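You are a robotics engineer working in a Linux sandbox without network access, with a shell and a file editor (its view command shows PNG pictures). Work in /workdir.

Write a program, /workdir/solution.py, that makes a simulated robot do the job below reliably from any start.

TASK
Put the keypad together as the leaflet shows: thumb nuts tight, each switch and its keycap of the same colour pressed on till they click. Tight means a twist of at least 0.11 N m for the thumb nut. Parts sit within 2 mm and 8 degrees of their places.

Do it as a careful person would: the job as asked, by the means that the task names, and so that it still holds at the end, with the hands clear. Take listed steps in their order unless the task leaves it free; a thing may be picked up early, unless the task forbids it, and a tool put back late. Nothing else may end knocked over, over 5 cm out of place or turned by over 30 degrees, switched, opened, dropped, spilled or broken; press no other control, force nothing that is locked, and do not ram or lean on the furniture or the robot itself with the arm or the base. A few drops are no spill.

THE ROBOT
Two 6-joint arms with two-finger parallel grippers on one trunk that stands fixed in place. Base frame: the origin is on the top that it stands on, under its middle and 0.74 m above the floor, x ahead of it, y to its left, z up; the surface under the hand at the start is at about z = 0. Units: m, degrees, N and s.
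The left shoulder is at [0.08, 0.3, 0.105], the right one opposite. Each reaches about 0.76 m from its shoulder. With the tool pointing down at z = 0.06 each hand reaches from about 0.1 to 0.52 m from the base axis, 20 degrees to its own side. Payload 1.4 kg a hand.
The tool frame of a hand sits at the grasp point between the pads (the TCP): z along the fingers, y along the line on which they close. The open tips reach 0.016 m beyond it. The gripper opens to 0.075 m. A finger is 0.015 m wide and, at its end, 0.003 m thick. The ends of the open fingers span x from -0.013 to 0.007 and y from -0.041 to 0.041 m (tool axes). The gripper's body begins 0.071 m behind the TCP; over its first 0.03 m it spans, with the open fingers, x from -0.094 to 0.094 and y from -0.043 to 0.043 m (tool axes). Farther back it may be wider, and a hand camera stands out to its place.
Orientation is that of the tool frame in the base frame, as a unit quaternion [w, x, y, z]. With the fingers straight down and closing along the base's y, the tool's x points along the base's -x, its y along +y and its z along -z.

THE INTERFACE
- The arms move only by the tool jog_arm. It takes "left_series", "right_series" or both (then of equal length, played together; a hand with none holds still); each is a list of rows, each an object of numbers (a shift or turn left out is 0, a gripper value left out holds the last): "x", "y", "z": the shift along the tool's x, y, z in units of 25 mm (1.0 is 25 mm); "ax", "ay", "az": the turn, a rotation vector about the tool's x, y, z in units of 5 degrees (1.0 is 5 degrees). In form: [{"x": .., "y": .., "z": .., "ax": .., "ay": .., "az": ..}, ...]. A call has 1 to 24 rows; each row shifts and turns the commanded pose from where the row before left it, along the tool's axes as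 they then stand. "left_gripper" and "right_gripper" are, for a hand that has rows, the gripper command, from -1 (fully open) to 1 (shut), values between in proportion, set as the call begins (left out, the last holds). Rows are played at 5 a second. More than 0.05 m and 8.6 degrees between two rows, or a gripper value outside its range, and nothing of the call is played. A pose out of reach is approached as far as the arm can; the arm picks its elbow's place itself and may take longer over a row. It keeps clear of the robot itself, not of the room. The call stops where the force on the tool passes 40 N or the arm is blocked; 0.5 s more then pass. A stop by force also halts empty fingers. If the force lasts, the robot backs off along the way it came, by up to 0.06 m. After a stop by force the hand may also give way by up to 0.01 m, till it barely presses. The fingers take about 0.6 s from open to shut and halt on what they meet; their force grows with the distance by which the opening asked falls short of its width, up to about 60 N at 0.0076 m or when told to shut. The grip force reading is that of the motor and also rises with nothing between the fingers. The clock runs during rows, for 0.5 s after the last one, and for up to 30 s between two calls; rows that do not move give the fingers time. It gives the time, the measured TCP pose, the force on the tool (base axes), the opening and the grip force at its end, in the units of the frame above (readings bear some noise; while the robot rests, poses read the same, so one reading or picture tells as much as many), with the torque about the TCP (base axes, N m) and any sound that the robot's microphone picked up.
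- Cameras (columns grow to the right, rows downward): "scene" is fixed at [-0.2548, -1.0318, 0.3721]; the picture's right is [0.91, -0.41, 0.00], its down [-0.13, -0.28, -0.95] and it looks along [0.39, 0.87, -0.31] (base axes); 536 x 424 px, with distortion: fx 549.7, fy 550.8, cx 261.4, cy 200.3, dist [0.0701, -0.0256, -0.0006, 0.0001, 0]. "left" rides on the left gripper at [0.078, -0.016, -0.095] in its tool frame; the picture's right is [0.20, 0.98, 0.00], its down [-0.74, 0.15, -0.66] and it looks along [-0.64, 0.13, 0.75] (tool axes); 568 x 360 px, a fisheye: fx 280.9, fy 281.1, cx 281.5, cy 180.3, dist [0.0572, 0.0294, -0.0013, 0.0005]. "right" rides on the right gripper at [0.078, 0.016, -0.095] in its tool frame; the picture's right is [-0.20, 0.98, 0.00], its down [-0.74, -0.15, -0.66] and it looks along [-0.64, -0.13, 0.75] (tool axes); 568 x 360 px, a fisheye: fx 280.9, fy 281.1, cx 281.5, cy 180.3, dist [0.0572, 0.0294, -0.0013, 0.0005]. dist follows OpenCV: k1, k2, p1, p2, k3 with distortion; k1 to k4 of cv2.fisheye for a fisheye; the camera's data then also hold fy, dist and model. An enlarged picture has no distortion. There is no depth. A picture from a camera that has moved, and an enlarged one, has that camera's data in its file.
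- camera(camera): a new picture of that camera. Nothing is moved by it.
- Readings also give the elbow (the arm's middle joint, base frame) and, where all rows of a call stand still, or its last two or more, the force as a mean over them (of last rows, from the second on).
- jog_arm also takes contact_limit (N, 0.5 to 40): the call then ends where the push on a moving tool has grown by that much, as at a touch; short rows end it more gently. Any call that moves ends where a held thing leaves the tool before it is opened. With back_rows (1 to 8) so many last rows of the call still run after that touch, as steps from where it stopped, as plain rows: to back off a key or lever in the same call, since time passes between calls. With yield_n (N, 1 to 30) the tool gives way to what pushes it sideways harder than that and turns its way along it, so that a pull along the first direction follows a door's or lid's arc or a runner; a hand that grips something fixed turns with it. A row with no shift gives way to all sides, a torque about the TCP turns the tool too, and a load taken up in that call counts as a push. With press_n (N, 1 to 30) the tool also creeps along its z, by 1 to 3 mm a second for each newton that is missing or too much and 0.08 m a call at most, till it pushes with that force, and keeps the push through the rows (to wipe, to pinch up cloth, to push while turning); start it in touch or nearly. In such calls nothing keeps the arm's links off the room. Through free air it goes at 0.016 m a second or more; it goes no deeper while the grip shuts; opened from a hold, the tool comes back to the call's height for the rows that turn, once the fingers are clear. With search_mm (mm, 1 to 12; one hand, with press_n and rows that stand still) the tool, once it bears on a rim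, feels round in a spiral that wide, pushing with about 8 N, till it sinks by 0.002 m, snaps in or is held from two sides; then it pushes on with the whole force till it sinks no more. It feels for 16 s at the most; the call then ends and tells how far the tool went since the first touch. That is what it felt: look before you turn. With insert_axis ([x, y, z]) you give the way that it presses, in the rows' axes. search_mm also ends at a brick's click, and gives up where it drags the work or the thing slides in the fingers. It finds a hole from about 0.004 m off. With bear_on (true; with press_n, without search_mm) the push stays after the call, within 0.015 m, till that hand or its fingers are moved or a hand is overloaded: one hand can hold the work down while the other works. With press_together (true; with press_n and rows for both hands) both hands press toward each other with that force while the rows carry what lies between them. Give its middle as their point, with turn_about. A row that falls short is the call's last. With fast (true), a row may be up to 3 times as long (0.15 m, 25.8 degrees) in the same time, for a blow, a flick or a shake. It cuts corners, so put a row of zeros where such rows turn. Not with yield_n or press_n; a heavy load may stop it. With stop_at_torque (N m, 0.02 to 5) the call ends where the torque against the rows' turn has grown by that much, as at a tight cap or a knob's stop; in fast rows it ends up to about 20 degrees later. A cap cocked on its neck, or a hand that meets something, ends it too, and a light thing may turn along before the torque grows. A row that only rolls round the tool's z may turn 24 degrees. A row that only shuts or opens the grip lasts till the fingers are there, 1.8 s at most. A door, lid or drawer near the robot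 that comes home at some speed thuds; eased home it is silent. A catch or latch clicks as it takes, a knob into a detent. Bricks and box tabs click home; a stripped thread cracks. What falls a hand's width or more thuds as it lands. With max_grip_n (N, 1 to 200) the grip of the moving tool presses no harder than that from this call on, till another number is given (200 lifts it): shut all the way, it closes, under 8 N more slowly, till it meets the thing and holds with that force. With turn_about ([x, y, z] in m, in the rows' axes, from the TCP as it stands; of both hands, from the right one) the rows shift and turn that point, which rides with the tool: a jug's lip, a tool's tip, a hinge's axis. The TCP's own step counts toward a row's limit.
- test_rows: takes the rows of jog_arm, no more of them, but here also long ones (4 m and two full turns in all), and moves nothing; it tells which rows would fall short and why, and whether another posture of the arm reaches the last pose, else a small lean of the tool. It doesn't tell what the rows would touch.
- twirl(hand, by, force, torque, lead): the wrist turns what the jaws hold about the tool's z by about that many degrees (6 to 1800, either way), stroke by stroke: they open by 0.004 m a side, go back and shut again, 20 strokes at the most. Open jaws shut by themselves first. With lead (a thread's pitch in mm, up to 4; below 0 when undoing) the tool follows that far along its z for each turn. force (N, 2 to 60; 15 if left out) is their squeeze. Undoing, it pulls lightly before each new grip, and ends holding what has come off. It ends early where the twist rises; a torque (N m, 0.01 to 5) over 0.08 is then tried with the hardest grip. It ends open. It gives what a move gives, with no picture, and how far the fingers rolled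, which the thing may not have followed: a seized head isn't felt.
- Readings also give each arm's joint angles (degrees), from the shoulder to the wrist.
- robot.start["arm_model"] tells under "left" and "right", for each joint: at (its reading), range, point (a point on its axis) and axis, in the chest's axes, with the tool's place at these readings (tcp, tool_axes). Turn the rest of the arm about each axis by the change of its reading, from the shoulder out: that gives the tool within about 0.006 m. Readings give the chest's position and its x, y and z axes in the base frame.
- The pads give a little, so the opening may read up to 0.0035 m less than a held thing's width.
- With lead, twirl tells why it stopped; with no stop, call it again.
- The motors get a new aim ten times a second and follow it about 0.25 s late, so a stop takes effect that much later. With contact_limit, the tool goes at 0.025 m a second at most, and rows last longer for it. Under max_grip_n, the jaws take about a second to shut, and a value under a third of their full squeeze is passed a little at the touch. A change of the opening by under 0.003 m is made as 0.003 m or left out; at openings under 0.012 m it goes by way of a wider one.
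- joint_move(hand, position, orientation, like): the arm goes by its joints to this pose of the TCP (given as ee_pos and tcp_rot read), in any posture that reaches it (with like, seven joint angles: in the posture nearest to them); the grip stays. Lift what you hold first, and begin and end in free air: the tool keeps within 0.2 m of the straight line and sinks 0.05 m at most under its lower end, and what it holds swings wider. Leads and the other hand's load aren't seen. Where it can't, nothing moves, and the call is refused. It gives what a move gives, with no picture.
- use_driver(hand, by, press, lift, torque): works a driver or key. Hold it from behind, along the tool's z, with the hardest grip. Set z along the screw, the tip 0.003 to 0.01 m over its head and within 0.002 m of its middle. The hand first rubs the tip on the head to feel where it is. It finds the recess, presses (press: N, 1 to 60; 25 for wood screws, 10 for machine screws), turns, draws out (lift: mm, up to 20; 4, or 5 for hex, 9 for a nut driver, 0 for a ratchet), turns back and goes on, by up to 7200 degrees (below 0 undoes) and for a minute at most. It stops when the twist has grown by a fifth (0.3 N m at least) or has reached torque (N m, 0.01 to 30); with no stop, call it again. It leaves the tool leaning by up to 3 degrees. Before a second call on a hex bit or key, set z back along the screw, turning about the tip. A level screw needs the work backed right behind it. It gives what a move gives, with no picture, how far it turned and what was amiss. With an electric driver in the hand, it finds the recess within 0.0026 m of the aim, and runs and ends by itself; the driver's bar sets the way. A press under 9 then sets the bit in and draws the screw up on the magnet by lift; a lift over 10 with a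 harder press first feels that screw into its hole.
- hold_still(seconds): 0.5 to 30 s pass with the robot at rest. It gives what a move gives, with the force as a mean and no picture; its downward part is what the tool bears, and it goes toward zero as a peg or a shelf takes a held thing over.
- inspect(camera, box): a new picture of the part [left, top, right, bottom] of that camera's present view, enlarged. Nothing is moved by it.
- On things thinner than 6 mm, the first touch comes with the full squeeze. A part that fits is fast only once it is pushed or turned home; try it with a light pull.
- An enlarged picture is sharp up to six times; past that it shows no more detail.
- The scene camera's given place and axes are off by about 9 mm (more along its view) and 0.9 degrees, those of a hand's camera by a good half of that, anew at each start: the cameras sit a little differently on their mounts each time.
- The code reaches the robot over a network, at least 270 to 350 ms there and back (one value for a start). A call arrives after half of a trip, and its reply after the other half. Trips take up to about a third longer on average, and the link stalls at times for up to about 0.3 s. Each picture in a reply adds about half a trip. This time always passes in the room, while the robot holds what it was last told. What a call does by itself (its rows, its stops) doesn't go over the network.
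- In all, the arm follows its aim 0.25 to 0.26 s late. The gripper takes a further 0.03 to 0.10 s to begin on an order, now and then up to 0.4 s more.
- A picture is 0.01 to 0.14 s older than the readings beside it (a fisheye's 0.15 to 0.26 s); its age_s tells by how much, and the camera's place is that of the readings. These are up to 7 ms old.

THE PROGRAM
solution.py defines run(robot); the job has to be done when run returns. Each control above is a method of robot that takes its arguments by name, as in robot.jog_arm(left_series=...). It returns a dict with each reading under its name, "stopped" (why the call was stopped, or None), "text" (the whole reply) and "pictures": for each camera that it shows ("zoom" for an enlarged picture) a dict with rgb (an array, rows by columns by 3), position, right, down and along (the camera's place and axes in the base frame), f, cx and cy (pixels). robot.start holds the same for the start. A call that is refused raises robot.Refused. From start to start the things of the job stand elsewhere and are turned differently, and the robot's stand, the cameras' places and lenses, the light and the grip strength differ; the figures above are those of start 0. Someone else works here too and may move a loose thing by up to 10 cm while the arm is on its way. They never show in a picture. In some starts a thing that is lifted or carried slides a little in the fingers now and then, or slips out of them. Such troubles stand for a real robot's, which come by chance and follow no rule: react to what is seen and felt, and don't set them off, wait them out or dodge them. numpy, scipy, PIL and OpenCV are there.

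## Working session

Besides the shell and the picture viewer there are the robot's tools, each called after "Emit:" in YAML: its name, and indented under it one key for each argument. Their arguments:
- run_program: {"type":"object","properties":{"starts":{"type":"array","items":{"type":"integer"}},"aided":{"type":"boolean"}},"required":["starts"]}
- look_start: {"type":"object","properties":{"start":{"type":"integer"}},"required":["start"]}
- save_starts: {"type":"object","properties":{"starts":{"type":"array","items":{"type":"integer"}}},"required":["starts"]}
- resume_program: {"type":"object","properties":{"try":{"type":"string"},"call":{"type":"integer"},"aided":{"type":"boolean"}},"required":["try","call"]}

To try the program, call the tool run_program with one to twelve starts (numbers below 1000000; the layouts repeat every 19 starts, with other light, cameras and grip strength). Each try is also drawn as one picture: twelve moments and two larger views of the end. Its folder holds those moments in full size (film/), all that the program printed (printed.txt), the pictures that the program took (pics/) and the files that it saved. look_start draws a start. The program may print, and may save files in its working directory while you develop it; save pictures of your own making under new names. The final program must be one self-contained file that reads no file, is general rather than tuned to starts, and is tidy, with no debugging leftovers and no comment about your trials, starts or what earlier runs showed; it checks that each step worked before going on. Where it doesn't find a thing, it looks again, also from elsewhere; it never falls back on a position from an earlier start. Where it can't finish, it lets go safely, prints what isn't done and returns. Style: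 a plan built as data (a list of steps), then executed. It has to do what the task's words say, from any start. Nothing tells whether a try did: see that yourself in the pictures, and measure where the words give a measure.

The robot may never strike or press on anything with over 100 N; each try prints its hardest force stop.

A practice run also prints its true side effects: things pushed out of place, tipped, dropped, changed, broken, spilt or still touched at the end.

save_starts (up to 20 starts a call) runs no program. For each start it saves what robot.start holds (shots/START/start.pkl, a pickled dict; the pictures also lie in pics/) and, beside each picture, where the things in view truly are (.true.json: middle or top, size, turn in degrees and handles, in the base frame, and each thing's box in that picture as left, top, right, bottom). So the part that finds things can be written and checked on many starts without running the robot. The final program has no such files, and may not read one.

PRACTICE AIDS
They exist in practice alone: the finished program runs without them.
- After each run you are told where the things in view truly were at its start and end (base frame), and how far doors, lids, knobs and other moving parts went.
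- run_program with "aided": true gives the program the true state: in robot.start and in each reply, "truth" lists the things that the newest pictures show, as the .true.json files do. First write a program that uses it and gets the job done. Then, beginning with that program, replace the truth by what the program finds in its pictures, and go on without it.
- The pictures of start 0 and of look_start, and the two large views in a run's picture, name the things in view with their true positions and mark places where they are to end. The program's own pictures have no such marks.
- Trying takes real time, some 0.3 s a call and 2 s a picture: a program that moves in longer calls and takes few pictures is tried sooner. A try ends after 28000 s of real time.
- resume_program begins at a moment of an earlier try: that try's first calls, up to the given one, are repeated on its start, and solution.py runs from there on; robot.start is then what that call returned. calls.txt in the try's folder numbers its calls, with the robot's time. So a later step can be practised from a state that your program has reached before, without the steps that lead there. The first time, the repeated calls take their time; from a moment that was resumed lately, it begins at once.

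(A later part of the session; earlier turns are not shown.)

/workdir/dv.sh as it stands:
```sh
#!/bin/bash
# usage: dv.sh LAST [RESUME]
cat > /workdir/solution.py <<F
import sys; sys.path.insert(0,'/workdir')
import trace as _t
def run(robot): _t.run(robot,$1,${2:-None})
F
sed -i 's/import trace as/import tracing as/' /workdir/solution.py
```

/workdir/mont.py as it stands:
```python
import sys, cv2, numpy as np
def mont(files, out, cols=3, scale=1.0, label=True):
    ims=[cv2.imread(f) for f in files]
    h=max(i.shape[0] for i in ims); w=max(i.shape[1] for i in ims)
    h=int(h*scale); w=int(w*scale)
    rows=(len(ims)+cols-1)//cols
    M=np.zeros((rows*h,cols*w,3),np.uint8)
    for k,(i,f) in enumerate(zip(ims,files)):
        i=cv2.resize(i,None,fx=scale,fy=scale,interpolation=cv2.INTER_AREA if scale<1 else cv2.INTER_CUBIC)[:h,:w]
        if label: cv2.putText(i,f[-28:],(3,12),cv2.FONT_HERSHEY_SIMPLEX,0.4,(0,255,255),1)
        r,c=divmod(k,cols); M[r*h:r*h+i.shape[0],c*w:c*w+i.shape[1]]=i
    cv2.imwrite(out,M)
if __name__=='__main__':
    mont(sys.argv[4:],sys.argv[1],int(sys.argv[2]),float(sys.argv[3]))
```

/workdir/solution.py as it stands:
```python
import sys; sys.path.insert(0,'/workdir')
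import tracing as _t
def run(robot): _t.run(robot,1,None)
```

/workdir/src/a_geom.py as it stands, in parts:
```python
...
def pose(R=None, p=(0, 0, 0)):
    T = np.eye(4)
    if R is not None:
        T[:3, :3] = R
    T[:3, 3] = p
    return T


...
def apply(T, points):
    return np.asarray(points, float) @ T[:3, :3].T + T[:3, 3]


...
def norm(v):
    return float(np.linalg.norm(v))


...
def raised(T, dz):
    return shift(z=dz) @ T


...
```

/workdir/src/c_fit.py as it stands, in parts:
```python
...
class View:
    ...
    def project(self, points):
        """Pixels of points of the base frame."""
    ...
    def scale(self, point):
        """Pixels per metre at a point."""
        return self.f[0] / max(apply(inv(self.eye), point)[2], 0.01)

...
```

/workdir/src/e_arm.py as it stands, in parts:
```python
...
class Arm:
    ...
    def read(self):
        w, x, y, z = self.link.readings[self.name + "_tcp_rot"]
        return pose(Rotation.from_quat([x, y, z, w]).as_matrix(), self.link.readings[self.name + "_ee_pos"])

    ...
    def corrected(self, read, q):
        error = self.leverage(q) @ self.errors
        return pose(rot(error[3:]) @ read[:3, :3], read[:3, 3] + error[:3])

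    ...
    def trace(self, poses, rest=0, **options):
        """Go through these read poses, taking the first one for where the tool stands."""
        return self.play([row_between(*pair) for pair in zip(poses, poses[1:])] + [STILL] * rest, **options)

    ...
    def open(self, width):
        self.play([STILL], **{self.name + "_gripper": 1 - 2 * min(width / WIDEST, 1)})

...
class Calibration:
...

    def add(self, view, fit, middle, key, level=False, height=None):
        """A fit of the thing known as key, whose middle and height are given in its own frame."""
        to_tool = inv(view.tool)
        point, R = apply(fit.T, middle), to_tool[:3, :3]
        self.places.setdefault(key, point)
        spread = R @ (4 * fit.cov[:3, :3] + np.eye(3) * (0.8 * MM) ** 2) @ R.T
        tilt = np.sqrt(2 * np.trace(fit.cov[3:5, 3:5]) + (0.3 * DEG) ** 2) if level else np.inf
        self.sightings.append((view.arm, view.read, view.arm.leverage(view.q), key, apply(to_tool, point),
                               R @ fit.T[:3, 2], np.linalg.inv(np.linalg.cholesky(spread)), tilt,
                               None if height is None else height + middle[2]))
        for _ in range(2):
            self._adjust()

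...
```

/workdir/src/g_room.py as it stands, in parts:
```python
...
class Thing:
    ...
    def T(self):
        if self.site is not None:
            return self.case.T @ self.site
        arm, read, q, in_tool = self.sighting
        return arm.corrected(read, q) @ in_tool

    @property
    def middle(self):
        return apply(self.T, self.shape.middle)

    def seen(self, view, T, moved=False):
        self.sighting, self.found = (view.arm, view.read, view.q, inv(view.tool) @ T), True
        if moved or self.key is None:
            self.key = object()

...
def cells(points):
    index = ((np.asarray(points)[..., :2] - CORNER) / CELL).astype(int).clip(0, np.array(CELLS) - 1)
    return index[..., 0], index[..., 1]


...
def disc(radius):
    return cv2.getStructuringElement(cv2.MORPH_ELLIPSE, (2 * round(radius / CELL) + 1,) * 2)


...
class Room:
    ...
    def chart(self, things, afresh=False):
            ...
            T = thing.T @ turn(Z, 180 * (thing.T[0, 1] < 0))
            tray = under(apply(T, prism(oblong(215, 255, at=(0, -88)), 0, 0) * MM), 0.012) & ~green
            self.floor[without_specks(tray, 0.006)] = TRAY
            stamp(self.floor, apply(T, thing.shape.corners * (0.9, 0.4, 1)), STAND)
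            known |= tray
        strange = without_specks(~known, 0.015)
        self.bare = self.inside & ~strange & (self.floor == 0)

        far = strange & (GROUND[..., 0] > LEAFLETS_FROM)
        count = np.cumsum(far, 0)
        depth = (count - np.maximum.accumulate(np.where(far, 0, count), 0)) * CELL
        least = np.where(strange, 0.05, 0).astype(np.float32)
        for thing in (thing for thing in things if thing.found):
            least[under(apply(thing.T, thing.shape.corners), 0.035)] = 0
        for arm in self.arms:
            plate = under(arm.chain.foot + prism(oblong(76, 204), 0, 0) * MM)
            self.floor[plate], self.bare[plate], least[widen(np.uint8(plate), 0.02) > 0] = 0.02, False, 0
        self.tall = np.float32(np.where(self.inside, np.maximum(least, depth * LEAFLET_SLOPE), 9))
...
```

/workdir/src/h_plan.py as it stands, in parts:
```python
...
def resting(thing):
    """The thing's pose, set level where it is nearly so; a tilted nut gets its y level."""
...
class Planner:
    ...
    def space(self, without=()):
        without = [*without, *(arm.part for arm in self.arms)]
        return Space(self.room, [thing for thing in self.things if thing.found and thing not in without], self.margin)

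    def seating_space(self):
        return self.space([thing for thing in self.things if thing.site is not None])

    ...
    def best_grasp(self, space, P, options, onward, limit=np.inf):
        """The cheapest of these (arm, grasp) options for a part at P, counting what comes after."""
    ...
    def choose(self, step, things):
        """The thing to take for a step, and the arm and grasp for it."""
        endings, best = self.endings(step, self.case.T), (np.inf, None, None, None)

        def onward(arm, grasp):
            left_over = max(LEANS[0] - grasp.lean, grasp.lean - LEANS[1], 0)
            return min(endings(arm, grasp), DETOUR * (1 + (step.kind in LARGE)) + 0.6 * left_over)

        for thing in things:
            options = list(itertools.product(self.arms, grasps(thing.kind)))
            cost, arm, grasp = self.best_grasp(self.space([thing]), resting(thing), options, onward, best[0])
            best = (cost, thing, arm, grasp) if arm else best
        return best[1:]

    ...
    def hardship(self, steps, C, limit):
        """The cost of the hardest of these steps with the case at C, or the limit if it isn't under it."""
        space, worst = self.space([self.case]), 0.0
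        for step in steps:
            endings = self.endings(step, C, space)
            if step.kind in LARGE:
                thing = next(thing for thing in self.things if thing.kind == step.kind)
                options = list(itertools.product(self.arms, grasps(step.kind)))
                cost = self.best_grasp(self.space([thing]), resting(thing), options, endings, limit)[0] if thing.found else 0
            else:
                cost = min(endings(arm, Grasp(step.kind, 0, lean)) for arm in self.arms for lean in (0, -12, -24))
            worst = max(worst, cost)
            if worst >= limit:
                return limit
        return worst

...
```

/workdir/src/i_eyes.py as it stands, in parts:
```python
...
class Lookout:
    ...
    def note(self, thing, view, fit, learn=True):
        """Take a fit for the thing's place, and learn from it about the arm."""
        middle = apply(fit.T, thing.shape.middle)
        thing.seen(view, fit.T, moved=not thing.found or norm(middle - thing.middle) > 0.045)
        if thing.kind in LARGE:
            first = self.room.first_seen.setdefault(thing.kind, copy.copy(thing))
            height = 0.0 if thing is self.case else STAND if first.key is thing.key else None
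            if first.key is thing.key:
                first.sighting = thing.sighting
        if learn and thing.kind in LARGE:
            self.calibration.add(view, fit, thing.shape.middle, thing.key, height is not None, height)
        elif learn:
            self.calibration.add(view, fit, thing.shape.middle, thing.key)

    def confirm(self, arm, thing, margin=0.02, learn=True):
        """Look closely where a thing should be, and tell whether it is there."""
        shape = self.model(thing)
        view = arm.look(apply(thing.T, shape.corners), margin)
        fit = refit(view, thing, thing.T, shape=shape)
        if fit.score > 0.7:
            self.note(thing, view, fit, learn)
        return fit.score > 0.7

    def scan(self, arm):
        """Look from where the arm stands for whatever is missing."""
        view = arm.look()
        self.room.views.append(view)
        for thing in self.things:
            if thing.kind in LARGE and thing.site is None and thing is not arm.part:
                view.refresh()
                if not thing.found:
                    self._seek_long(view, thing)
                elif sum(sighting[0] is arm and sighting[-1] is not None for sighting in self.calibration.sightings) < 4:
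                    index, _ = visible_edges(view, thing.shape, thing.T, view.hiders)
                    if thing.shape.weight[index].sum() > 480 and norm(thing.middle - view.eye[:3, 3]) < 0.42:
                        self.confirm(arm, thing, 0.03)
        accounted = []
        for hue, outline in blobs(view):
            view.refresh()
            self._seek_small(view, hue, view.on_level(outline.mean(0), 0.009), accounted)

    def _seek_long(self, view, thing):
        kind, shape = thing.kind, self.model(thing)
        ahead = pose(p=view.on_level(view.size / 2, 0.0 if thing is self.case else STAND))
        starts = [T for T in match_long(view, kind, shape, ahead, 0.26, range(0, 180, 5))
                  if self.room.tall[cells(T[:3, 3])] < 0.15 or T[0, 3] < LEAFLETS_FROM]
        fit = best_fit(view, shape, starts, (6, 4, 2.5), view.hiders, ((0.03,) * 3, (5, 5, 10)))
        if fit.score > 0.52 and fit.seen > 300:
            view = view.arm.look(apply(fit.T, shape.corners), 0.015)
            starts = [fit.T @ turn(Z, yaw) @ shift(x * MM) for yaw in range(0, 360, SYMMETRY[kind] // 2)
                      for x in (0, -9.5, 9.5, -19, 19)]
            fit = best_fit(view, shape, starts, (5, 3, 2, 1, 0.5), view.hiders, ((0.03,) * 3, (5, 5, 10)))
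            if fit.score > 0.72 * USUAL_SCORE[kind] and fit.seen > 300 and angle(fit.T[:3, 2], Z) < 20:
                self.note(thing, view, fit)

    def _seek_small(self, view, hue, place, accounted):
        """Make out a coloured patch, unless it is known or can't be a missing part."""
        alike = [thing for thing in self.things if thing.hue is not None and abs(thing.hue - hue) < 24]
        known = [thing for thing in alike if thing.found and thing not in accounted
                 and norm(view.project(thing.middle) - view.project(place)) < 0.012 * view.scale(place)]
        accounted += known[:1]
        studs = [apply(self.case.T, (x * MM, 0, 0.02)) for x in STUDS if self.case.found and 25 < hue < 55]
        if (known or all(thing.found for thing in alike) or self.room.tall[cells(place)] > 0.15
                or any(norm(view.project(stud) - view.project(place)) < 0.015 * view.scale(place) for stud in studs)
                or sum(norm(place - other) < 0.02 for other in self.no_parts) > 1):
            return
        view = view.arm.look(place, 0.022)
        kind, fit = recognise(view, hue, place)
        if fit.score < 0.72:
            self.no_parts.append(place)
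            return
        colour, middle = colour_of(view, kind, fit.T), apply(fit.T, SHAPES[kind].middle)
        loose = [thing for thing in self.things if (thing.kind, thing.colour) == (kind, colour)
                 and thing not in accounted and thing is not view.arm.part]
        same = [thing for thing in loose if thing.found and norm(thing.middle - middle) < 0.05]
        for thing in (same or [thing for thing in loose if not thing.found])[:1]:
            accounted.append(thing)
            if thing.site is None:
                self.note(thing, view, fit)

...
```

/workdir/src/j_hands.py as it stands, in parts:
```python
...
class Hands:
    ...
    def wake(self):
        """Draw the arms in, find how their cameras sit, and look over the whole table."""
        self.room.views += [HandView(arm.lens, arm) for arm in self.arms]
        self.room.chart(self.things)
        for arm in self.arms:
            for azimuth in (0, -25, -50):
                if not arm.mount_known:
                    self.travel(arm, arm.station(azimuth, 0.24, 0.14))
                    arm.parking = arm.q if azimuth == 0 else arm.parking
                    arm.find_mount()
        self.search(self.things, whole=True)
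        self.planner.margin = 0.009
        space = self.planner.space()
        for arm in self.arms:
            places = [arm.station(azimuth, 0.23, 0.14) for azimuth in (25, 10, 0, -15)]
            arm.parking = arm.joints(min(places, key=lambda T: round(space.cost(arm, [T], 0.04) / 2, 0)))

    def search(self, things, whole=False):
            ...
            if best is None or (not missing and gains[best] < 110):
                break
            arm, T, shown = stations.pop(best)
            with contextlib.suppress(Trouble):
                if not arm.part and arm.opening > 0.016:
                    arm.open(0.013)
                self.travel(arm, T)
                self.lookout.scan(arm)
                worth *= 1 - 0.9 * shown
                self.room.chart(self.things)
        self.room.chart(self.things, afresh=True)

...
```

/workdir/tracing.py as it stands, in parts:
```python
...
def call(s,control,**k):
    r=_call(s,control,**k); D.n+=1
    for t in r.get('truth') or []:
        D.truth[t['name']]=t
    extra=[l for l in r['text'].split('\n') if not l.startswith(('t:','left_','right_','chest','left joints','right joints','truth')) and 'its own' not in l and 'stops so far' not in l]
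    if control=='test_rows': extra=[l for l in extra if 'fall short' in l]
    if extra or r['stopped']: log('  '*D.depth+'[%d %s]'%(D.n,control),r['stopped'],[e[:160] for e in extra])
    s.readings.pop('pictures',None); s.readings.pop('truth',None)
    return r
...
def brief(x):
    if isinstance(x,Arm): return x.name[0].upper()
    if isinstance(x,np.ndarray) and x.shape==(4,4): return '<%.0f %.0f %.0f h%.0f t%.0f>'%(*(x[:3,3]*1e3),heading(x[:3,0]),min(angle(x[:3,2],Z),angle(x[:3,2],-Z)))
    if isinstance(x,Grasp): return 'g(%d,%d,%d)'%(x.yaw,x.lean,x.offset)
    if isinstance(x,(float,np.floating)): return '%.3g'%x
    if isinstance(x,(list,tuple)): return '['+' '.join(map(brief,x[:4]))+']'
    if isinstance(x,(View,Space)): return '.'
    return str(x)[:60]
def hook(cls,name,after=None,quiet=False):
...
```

```bash
cd /workdir; cut -c1-150 runs/029_start0/log.txt | head -130; tail -n 2 runs/029_start{0,2,4,15}/log.txt | cut -c1-900; python mont.py v/a.png 2 1.0 runs/029_start{0,2,4,15}/chart.png
```

```text
=== STEP 0 stand the case call 0 t 0 real 0
3 travel(L <300 300 140 h180 t0>) -> None  
  4 open(L 0.07) -> None F[1.4, -0.4, -0.2] w70.0 tw 0.02 
6 find_mount(L) -> None (True, array([-2.99, -1.36, -0.99, -0.01, -0.79,  0.44])) 
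9 travel(R <300 -300 140 h180 t0>) -> None  
  10 open(R 0.07) -> None F[-0.9, 0.3, -0.3] w70.0 tw 0.04 
12 find_mount(R) -> None (True, array([-9.05,  2.72,  6.58, -0.1 , -0.52,  0.34])) 
12 search([case board plate brass nut])
  13 open(R 0.013) -> None F[-0.5, -0.2, -0.5] w12.6 tw 0.01 
  16 travel(R <330 -300 150 h180 t0>) -> None  
  16 scan(R)
    [17 camera] None ['taken']
    18 note(case . Fit(T=array([[ 0.31,  0.95, -0.01,  0.33],
       [-0.95,  0) -> None <332 -188 -0 h-72 t0> 
    19 note(plate . Fit(T=array([[-0.  ,  1.  ,  0.02,  0.33],
       [-1.  , -0) -> None <334 -427 14 h-90 t1> 
    20 rec hue 12 [539.  27.   9.] switch 0.24 <575 69 -23 h165 t70> tilt 110
    21 rec hue 11 [527. -11.   9.] switch 0.20 <581 56 -35 h-179 t77> tilt 103
    22 rec hue 7 [ 284. -474.    9.] keycap 0.99 <286 -474 4 h-149 t1> tilt 1
    22 note(red keycap . Fit(T=array([[-0.86,  0.51, -0.01,  0.29],
       [-0.51, -0) -> None <286 -474 4 h-149 t1> 
    23 rec hue 26 [557.  45.   9.] switch 0.26 <611 113 -37 h-146 t86> tilt 94
    24 rec hue 41 [ 400. -428.    9.] nut 0.95 <400 -427 3 h-131 t1> tilt 1
    24 note(brass nut . Fit(T=array([[-0.66,  0.75, -0.  ,  0.4 ],
       [-0.75, -0) -> None <400 -427 3 h-131 t1> 
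    25 rec hue 118 [305. -38.   9.] switch 0.98 <307 -36 3 h41 t1> tilt 1
    25 note(green switch . Fit(T=array([[ 0.76, -0.66, -0.01,  0.31],
       [ 0.66,  0) -> None <307 -36 3 h41 t1> 
    = (12, array([-0.8, -1.6, -0.1]))
  26 open(L 0.013) -> None F[1.3, 0.0, 0.7] w12.8 tw 0.04 
  31 travel(L <321 230 150 h75 t0>) -> None  
  31 scan(L)
    [32 camera] None ['taken']
    33 rec hue 7 [111. 105.   9.] switch 0.99 <102 95 -5 h172 t4> tilt 4
    33 note(red switch . Fit(T=array([[-0.99, -0.14, -0.01,  0.1 ],
       [ 0.14, -0) -> None <102 95 -5 h172 t4> 
    34 rec hue 14 [110.  98.   9.] switch 1.00 <102 95 -5 h172 t3> tilt 3
    35 rec hue 18 [106. 108.   9.] switch 0.97 <103 96 -4 h172 t3> tilt 3
    36 rec hue 43 [320. 140.   9.] switch 1.02 <323 137 7 h-154 t3> tilt 3
    36 note(yellow switch . Fit(T=array([[-0.9 ,  0.43, -0.02,  0.32],
       [-0.43, -0) -> None <323 137 7 h-154 t3> 
    37 rec hue 46 [154. 152.   9.] nut 0.81 <150 151 3 h138 t4> tilt 4
    37 note(brass nut . Fit(T=array([[-0.74, -0.67,  0.04,  0.15],
       [ 0.67, -0) -> None <150 151 3 h138 t4> 
    38 rec hue 219 [  26. -106.    9.] switch 0.99 <21 -114 0 h-146 t3> tilt 3
    38 note(blue switch . Fit(T=array([[-0.83,  0.56, -0.01,  0.02],
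       [-0.56, -0) -> None <21 -114 0 h-146 t3> 
    39 rec hue 280 [434.  37.   9.] switch 1.06 <435 37 7 h-145 t3> tilt 3
    39 note(purple switch . Fit(T=array([[-0.82,  0.58, -0.02,  0.43],
       [-0.58, -0) -> None <435 37 7 h-145 t3> 
    = (7, array([-1., -0., -0.]))
  44 travel(R <330 -300 150 h90 t0>) -> None  
  44 scan(R)
    [45 camera] None ['taken']
    47 rec hue 8 [ 510. -364.    9.] switch 0.69 <504 -359 30 h-25 t64> tilt 116
    48 rec hue 43 [ 149. -444.    9.] keycap 0.45 <153 -441 10 h-136 t8> tilt 8
    49 rec hue 31 [ 509. -381.    9.] nut 0.93 <492 -368 21 h-108 t56> tilt 56
    50 rec hue 22 [ 231. -254.    9.] keycap 1.03 <228 -255 -1 h110 t1> tilt 1
    50 note(orange keycap . Fit(T=array([[-0.34, -0.94, -0.01,  0.23],
       [ 0.94, -0) -> None <228 -255 -1 h110 t1> 
    51 rec hue 115 [ 531. -270.    9.] switch 0.49 <560 -284 -34 h-40 t55> tilt 55
    52 rec hue 223 [ 527. -279.    9.] switch 0.35 <543 -278 -4 h137 t85> tilt 95
    = (6, array([-0.8, -1.6, -0.1]))
  57 travel(L <294 165 150 h150 t0>) -> None  
  57 scan(L)
    [58 camera] None ['taken']
    59 note(board . Fit(T=array([[-0.03,  1.  , -0.01,  0.34],
       [-1.  , -0) -> None <347 55 14 h-92 t0> 
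    = (5, array([0.5, 1.9, 0.1]))
  64 travel(R <195 -534 150 h30 t0>) -> None  
  64 scan(R)
    [65 camera] None ['taken']
    66 rec hue 46 [ 147. -452.    9.] keycap 0.93 <144 -453 2 h135 t1> tilt 1
    66 note(yellow keycap . Fit(T=array([[-0.71, -0.71, -0.01,  0.14],
       [ 0.71, -0) -> None <144 -453 2 h135 t1> 
    67 rec hue 116 [  95. -450.    9.] keycap 1.04 <89 -449 -5 h114 t1> tilt 1
    67 note(green keycap . Fit(T=array([[-0.41, -0.91, -0.01,  0.09],
       [ 0.91, -0) -> None <89 -449 -5 h114 t1> 
    68 rec hue 285 [ 195. -595.    9.] keycap 0.92 <191 -600 -3 h-170 t1> tilt 1
    68 note(purple keycap . Fit(T=array([[-0.98,  0.18, -0.01,  0.19],
       [-0.18, -0) -> None <191 -600 -3 h-170 t1> 
    = (2, array([-0.8, -1.6, -0.1]))
  71 travel(R <225 -586 110 h120 t0>) -> None  
  71 scan(R)
    [72 camera] None ['taken']
    = (2, array([-0.8, -1.6, -0.1]))
  77 travel(L <195 66 150 h120 t0>) -> None  
  77 scan(L)
    [78 camera] None ['taken']
    79 refit board 0.96 n617 d [ 4.4  4.1 -2.1  0.   0.3 -0. ]
    79 note(board . Fit(T=array([[-0.03,  1.  , -0.  ,  0.35],
       [-1.  , -0 True) -> None <352 58 13 h-89 t0> 
    80 rec hue 25 [ 204. -152.    9.] switch 0.84 <206 -145 8 h-105 t2> tilt 2
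    80 note(orange switch . Fit(T=array([[-0.25,  0.97,  0.02,  0.21],
       [-0.97, -0) -> None <206 -145 8 h-105 t2> 
    81 rec hue 220 [ 247. -201.    9.] keycap 1.04 <250 -211 -3 h-145 t0> tilt 0
    81 note(blue keycap . Fit(T=array([[-0.82,  0.58, -0.01,  0.25],
       [-0.58, -0) -> None <250 -211 -3 h-145 t0> 
    = (0, array([0.6, 2.3, 2.3]))
  84 travel(L <379 215 110 h-105 t0>) -> None  
  84 scan(L)
    [85 camera] None ['taken']
    = (0, array([0.6, 2.3, 2.3]))
85 case_move([lay the board lay the plate tighten the brass nut tighten the brass nut]) -> None  
[('case', '<333 -189 -0 h-72 t0>'), ('board', '<352 58 13 h-89 t0>'), ('plate', '<334 -427 14 h-90 t1>'), ('brass nut', '<400 -427 3 h-131 t1>'), ('br
UNDONE 0 call 89 real 83
==> runs/029_start0/log.txt <==
[('case', '<333 -189 -0 h-72 t0>'), ('board', '<352 58 13 h-89 t0>'), ('plate', '<334 -427 14 h-90 t1>'), ('brass nut', '<400 -427 3 h-131 t1>'), ('brass nut', '<153 156 4 h140 t3>'), ('red switch', '<107 98 -6 h174 t1>'), ('orange switch', '<206 -145 8 h-105 t2>'), ('yellow switch', '<326 149 6 h-152 t0>'), ('green switch', '<307 -36 3 h41 t1>'), ('blue switch', '<35 -114 -9 h-144 t0>'), ('purple switch', '<442 54 -0 h-142 t1>'), ('red keycap', '<286 -474 4 h-149 t1>'), ('orange keycap', '<228 -255 -1 h110 t1>'), ('yellow keycap', '<144 -453 2 h135 t1>'), ('green keycap', '<89 -449 -5 h114 t1>'), ('blue keycap', '<250 -211 -3 h-145 t0>'), ('purple keycap', '<191 -600 -3 h-170 t1>')]
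UNDONE 0 call 89 real 83

==> runs/029_start2/log.txt <==
[('case', '<301 71 -0 h-90 t0>'), ('board', '<395 345 14 h-94 t0>'), ('plate', '<352 -176 14 h87 t0>'), ('brass nut', '<371 -15 3 h-22 t2>'), ('brass nut', '<307 140 -22 h-158 t3>'), ('red switch', '<115 366 -4 h99 t1>'), ('orange switch', '<451 173 -0 h-82 t1>'), ('yellow switch', '<163 274 4 h-13 t68>'), ('green switch', '<389 438 5 h-3 t0>'), ('blue switch', '<291 215 1 h-44 t1>'), ('purple switch', '<113 132 -11 h82 t2>'), ('red keycap', '<441 -22 2 h-24 t3>'), ('orange keycap', '<342 -312 -1 h-35 t2>'), ('yellow keycap', '<245 37 -0 h-173 t0>'), ('green keycap', '<206 -251 1 h121 t2>'), ('blue keycap', '<140 -118 -2 h118 t22>'), ('purple keycap', '<174 -11 -5 h83 t2>')]
UNDONE 0 call 118 real 109

==> runs/029_start4/log.txt <==
[('case', '<426 212 0 h77 t0>'), ('board', '<473 453 14 h-88 t1>'), ('plate', '<442 -20 14 h88 t0>'), ('brass nut', '<146 142 -2 h9 t1>'), ('brass nut', '<183 205 1 h159 t1>'), ('red switch', '<397 496 5 h-36 t0>'), ('orange switch', '<185 538 -3 h124 t1>'), ('yellow switch', '<416 542 4 h-5 t1>'), ('green switch', '<120 469 -4 h166 t1>'), ('blue switch', '<311 595 0 h-10 t0>'), ('purple switch', '<406 339 11 h-168 t65>'), ('red keycap', '<56 61 -6 h50 t1>'), ('orange keycap', '<259 154 -2 h-125 t0>'), ('yellow keycap', '<572 -33 -2 h34 t1>'), ('green keycap', '<353 73 2 h48 t1>'), ('blue keycap', '<520 -100 -2 h-16 t0>'), ('purple keycap', '<183 281 -3 h-179 t0>')]
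UNDONE 0 call 147 real 133

==> runs/029_start15/log.txt <==
[('case', '<103 78 -1 h100 t1>'), ('board', '<399 259 14 h-90 t1>'), ('plate', '<386 -212 15 h91 t1>'), ('brass nut', '<354 72 6 h-38 t3>'), ('brass nut', '<216 165 16 h-4 t1>'), ('red switch', '<446 335 9 h-90 t77>'), ('orange switch', '<260 254 24 h51 t3>'), ('yellow switch', '<503 287 1 h-48 t1>'), ('green switch', '<252 357 15 h37 t1>'), ('blue switch', '<371 370 10 h-23 t69>'), ('purple switch', '<127 225 9 h52 t2>'), ('red keycap', '<428 -260 4 h-81 t1>'), ('orange keycap', '<330 17 5 h-6 t1>'), ('yellow keycap', '<308 -375 6 h154 t1>'), ('green keycap', '<209 -71 4 h-16 t1>'), ('blue keycap', '<109 -128 3 h-177 t2>'), ('purple keycap', '<311 -120 9 h-72 t1>')]
UNDONE 0 call 126 real 116
```

View /workdir/v/a.png

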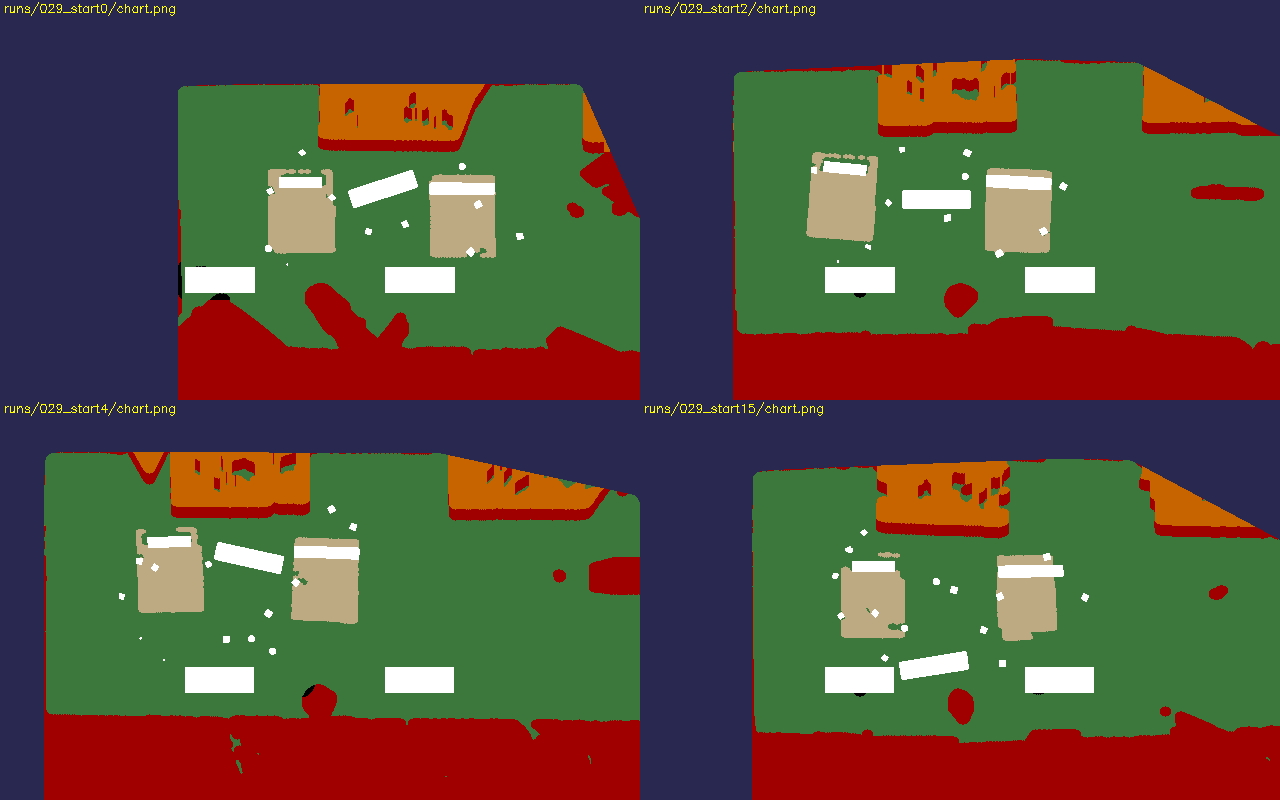

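```bash
cd /workdir; cat > ed.py <<'E'
def sub(f,a,b,n=1):
    f='/workdir/'+(f if '.' in f else 'src/'+f+'.py'); s=open(f).read(); assert a in s,(f,a); assert n!=1 or s.count(a)==1,('many',a); open(f,'w').write(s.replace(a,b))
def between(f,a,b,new):
    f='/workdir/'+(f if '.' in f else 'src/'+f+'.py'); s=open(f).read(); i=s.index(a); j=s.index(b,i) if b else len(s); open(f,'w').write(s[:i]+new+s[j:])
E
python - <<'E'
from ed import *
sub('g_room','''        arm, read, q, in_tool = self.sighting
        return arm.corrected(read, q) @ in_tool
''','''        arm, read, q, in_tool = self.sighting
        tool = arm.corrected(read, q)
        T = tool @ in_tool
        ray = T[:3, 3] - (tool @ arm.mount)[:3, 3]
        if self.kind in SMALL and norm(ray) > 0.22:  # from afar, its size tells its distance less well than the table
            T = pose(p=ray * (TRAY / 2 - self.lowest(T)) / ray[2]) @ T
        return T

    def lowest(self, T):
        return apply(T, self.shape.corners)[:, 2].min()
''')
sub('g_room','''        far = strange & (GROUND[..., 0] > LEAFLETS_FROM)
''','''        far = cv2.morphologyEx(np.uint8(strange & (GROUND[..., 0] > LEAFLETS_FROM)), cv2.MORPH_CLOSE, disc(0.03)) > 0
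''')
sub('e_arm','''    def add(self, view, fit, middle, key, level=False, height=None):
        """A fit of the thing known as key, whose middle and height are given in its own frame."""
''','''    def add(self, view, fit, middle, key, height=None):
        """A fit of the thing known as key, with its middle in its own frame; with a height, it lies level there."""
''')
sub('e_arm','''        spread = R @ (4 * fit.cov[:3, :3] + np.eye(3) * (0.8 * MM) ** 2) @ R.T
        tilt = np.sqrt(2 * np.trace(fit.cov[3:5, 3:5]) + (0.3 * DEG) ** 2) if level else np.inf
''','''        ray = (point - view.eye[:3, 3]) * (0.1 * norm(point - view.eye[:3, 3]) if height is None else 0.004)
        spread = R @ (4 * fit.cov[:3, :3] + np.eye(3) * (0.8 * MM) ** 2 + np.outer(ray, ray)) @ R.T
        tilt = np.inf if height is None else np.sqrt(2 * np.trace(fit.cov[3:5, 3:5]) + (0.3 * DEG) ** 2)
''')
between('i_eyes','''        if thing.kind in LARGE:
            first =''','    def confirm','''        height = None
        if thing.kind in LARGE:
            first = self.room.first_seen.setdefault(thing.kind, copy.copy(thing))
            height = 0.0 if thing is self.case else STAND if first.key is thing.key else None
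            first.sighting = thing.sighting if first.key is thing.key else first.sighting
        if learn:
            self.calibration.add(view, fit, thing.shape.middle, thing.key, height)

    def studs(self):
        return [apply(self.case.T, (x * MM, 0, 0.018)) for x in STUDS if self.case.found]

''')
sub('i_eyes','''        accounted = []
''','''        self.room.chart(self.things)
        accounted = []
''')
sub('i_eyes','''                self.note(thing, view, fit)

    def _seek_small''','''                self.note(thing, view, fit)
                for nut, stud in itertools.product(self.things if thing is self.case else (), self.studs()):
                    if nut.kind == "nut" and nut.found and nut.site is None and norm(nut.middle - stud) < 0.045:
                        nut.found = False

    def _seek_small''')
between('i_eyes','        known = [thing for thing in alike','            return\n','''
        def shows_at(point, within):
            return norm(view.project(point) - view.project(place)) < within * view.scale(place)

        known = [thing for thing in alike if thing.found and shows_at(thing.middle, 0.012)]
        accounted += known
        if (known or all(thing.found for thing in alike) or self.room.tall[cells(place)] > 0.06
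                or (25 < hue < 55 and any(shows_at(stud, 0.015) for stud in self.studs()))
                or sum(norm(place - other) < 0.02 for other in self.no_parts) > 1):
''')
sub('j_hands','''                worth *= 1 - 0.9 * shown
                self.room.chart(self.things)
''','''                worth *= 1 - 0.9 * shown
''')
sub('h_plan','''            cost, arm, grasp = self.best_grasp(self.space([thing]), resting(thing), options, onward, best[0])
''','''            cost, arm, grasp = self.best_grasp(self.space([thing]), self.on_floor(thing), options, onward, best[0])
''')
sub('h_plan','''    def seating_space(self):''','''    def on_floor(self, thing):
        """The thing's resting pose, no lower than the table or tray under it."""
        P = resting(thing)
        return raised(P, max(min(self.room.floor[cells(thing.middle)], TRAY) - thing.lowest(P), 0))

    def seating_space(self):''')
sub('h_plan','''self.best_grasp(self.space([thing]), resting(thing), options, endings, limit)''','''self.best_grasp(self.space([thing]), self.on_floor(thing), options, endings, limit)''')
sub('tracing.py',"    if isinstance(x,(View,Space)): return '.'","    if isinstance(x,(View,Space)): return '.'\n    if isinstance(x,Fit): return '%.2f'%x.score")
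sub('tracing.py',"    if extra or r","    if control=='camera': extra=[]\n    if extra or r")
E
./dv.sh 6
```

```text
(no output)
```

Emit:
run_program:
  starts: [0,2]

```text
start 0: the program ran to its end; ended at 644 s after 402 calls; force stops 0; side effects: none; picture: runs/030_start0/film.png
truly, at the start (base frame, m): keypad case middle [0.333, -0.187, 0.015], turned -72.0 degrees; circuit board middle [0.352, 0.06, 0.013], turned -90.0 degrees; switch plate middle [0.334, -0.424, 0.016], turned -90.0 degrees; thumb nut middle [0.151, 0.158, 0.012], turned -114.0 degrees; thumb nut middle [0.402, -0.426, 0.006], turned -81.0 degrees; red switch middle [0.107, 0.104, 0.008], turned -6.0 degrees; orange switch middle [0.205, -0.154, 0.008], turned 74.0 degrees; yellow switch middle [0.323, 0.15, 0.014], turned 28.0 degrees; green switch middle [0.307, -0.037, 0.014], turned 131.0 degrees; blue switch middle [0.038, -0.102, 0.008], turned -143.0 degrees; purple switch middle [0.437, 0.056, 0.008], turned 127.0 degrees; red keycap middle [0.286, -0.471, 0.012], turned 30.0 degrees; orange keycap middle [0.226, -0.254, 0.006], turned -160.0 degrees; yellow keycap middle [0.143, -0.448, 0.012], turned 45.0 degrees; green keycap middle [0.088, -0.445, 0.006], turned -156.0 degrees; blue keycap middle [0.245, -0.206, 0.006], turned 35.0 degrees
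truly, at the end (base frame, m): keypad case middle [0.32, -0.185, 0.015], turned -83.0 degrees; circuit board middle [0.322, -0.185, 0.014], turned -83.0 degrees; switch plate middle [0.32, -0.185, 0.02], turned 97.0 degrees; thumb nut middle [0.151, 0.158, 0.012], turned -114.0 degrees; thumb nut middle [0.309, -0.1, 0.028], turned 136.0 degrees; red switch middle [0.107, 0.104, 0.008], turned -6.0 degrees; orange switch middle [0.205, -0.154, 0.008], turned 74.0 degrees; yellow switch middle [0.323, 0.15, 0.014], turned 28.0 degrees; green switch middle [0.307, -0.037, 0.014], turned 131.0 degrees; blue switch middle [0.038, -0.102, 0.008], turned -143.0 degrees; purple switch middle [0.437, 0.056, 0.008], turned 127.0 degrees; red keycap middle [0.286, -0.471, 0.012], turned 30.0 degrees; orange keycap middle [0.226, -0.254, 0.006], turned -160.0 degrees; yellow keycap middle [0.143, -0.448, 0.012], turned 45.0 degrees; green keycap middle [0.088, -0.445, 0.006], turned -156.0 degrees; blue keycap middle [0.245, -0.206, 0.006], turned 35.0 degrees
tighten the brass nut: it is tight but not down
tighten the brass nut: it is tight but not down
tighten the brass nut: it is tight but not down
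tighten the brass nut: it is tight but not down
tighten the brass nut: it is tight but not down
tighten the brass nut: it is tight but not down
tighten the brass nut: it is tight but not down
tighten the brass nut: it is tight but not down
undone 3

start 2: the program ran to its end; ended at 663 s after 426 calls; force stops 0; side effects: none; picture: runs/030_start2/film.png
truly, at the start (base frame, m): keypad case middle [0.3, 0.07, 0.015], turned -90.0 degrees; circuit board middle [0.397, 0.344, 0.013], turned -95.0 degrees; switch plate middle [0.347, -0.177, 0.016], turned -92.0 degrees; thumb nut middle [0.249, 0.201, 0.006], turned -30.0 degrees; thumb nut middle [0.364, -0.013, 0.006], turned -152.0 degrees; orange switch middle [0.449, 0.172, 0.008], turned -173.0 degrees; yellow switch middle [0.159, 0.279, 0.006], turned -13.0 degrees; green switch middle [0.39, 0.436, 0.014], turned -4.0 degrees; blue switch middle [0.29, 0.214, 0.008], turned -134.0 degrees; purple switch middle [0.107, 0.112, 0.008], turned -5.0 degrees; red keycap middle [0.432, -0.024, 0.006], turned 157.0 degrees; orange keycap middle [0.338, -0.312, 0.006], turned 57.0 degrees; yellow keycap middle [0.244, 0.037, 0.006], turned -173.0 degrees; green keycap middle [0.202, -0.254, 0.012], turned -58.0 degrees; blue keycap middle [0.132, -0.122, 0.01], turned 120.0 degrees; purple keycap middle [0.166, -0.017, 0.006], turned 84.0 degrees
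truly, at the end (base frame, m): keypad case middle [0.301, 0.071, 0.015], turned -91.0 degrees; circuit board middle [0.303, 0.07, 0.014], turned -91.0 degrees; switch plate middle [0.301, 0.07, 0.02], turned -91.0 degrees; thumb nut middle [0.302, 0.157, 0.028], turned 25.0 degrees; thumb nut middle [0.364, -0.013, 0.006], turned -152.0 degrees; red switch middle [0.119, 0.365, 0.008], turned -171.0 degrees; orange switch middle [0.449, 0.172, 0.008], turned -173.0 degrees; yellow switch middle [0.159, 0.279, 0.006], turned -13.0 degrees; green switch middle [0.39, 0.436, 0.014], turned -4.0 degrees; blue switch middle [0.29, 0.214, 0.008], turned -134.0 degrees; purple switch middle [0.107, 0.112, 0.008], turned -5.0 degrees; red keycap middle [0.432, -0.024, 0.006], turned 157.0 degrees; orange keycap middle [0.338, -0.312, 0.006], turned 57.0 degrees; yellow keycap middle [0.244, 0.037, 0.006], turned -173.0 degrees; green keycap middle [0.202, -0.254, 0.012], turned -58.0 degrees; blue keycap middle [0.132, -0.122, 0.01], turned 120.0 degrees
tighten the brass nut: it is tight but not down
tighten the brass nut: it is tight but not down
tighten the brass nut: it is tight but not down
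tighten the brass nut: it is tight but not down
tighten the brass nut: it is tight but not down
tighten the brass nut: it is tight but not down
tighten the brass nut: it is tight but not down
tighten the brass nut: it is tight but not down
undone 3
```

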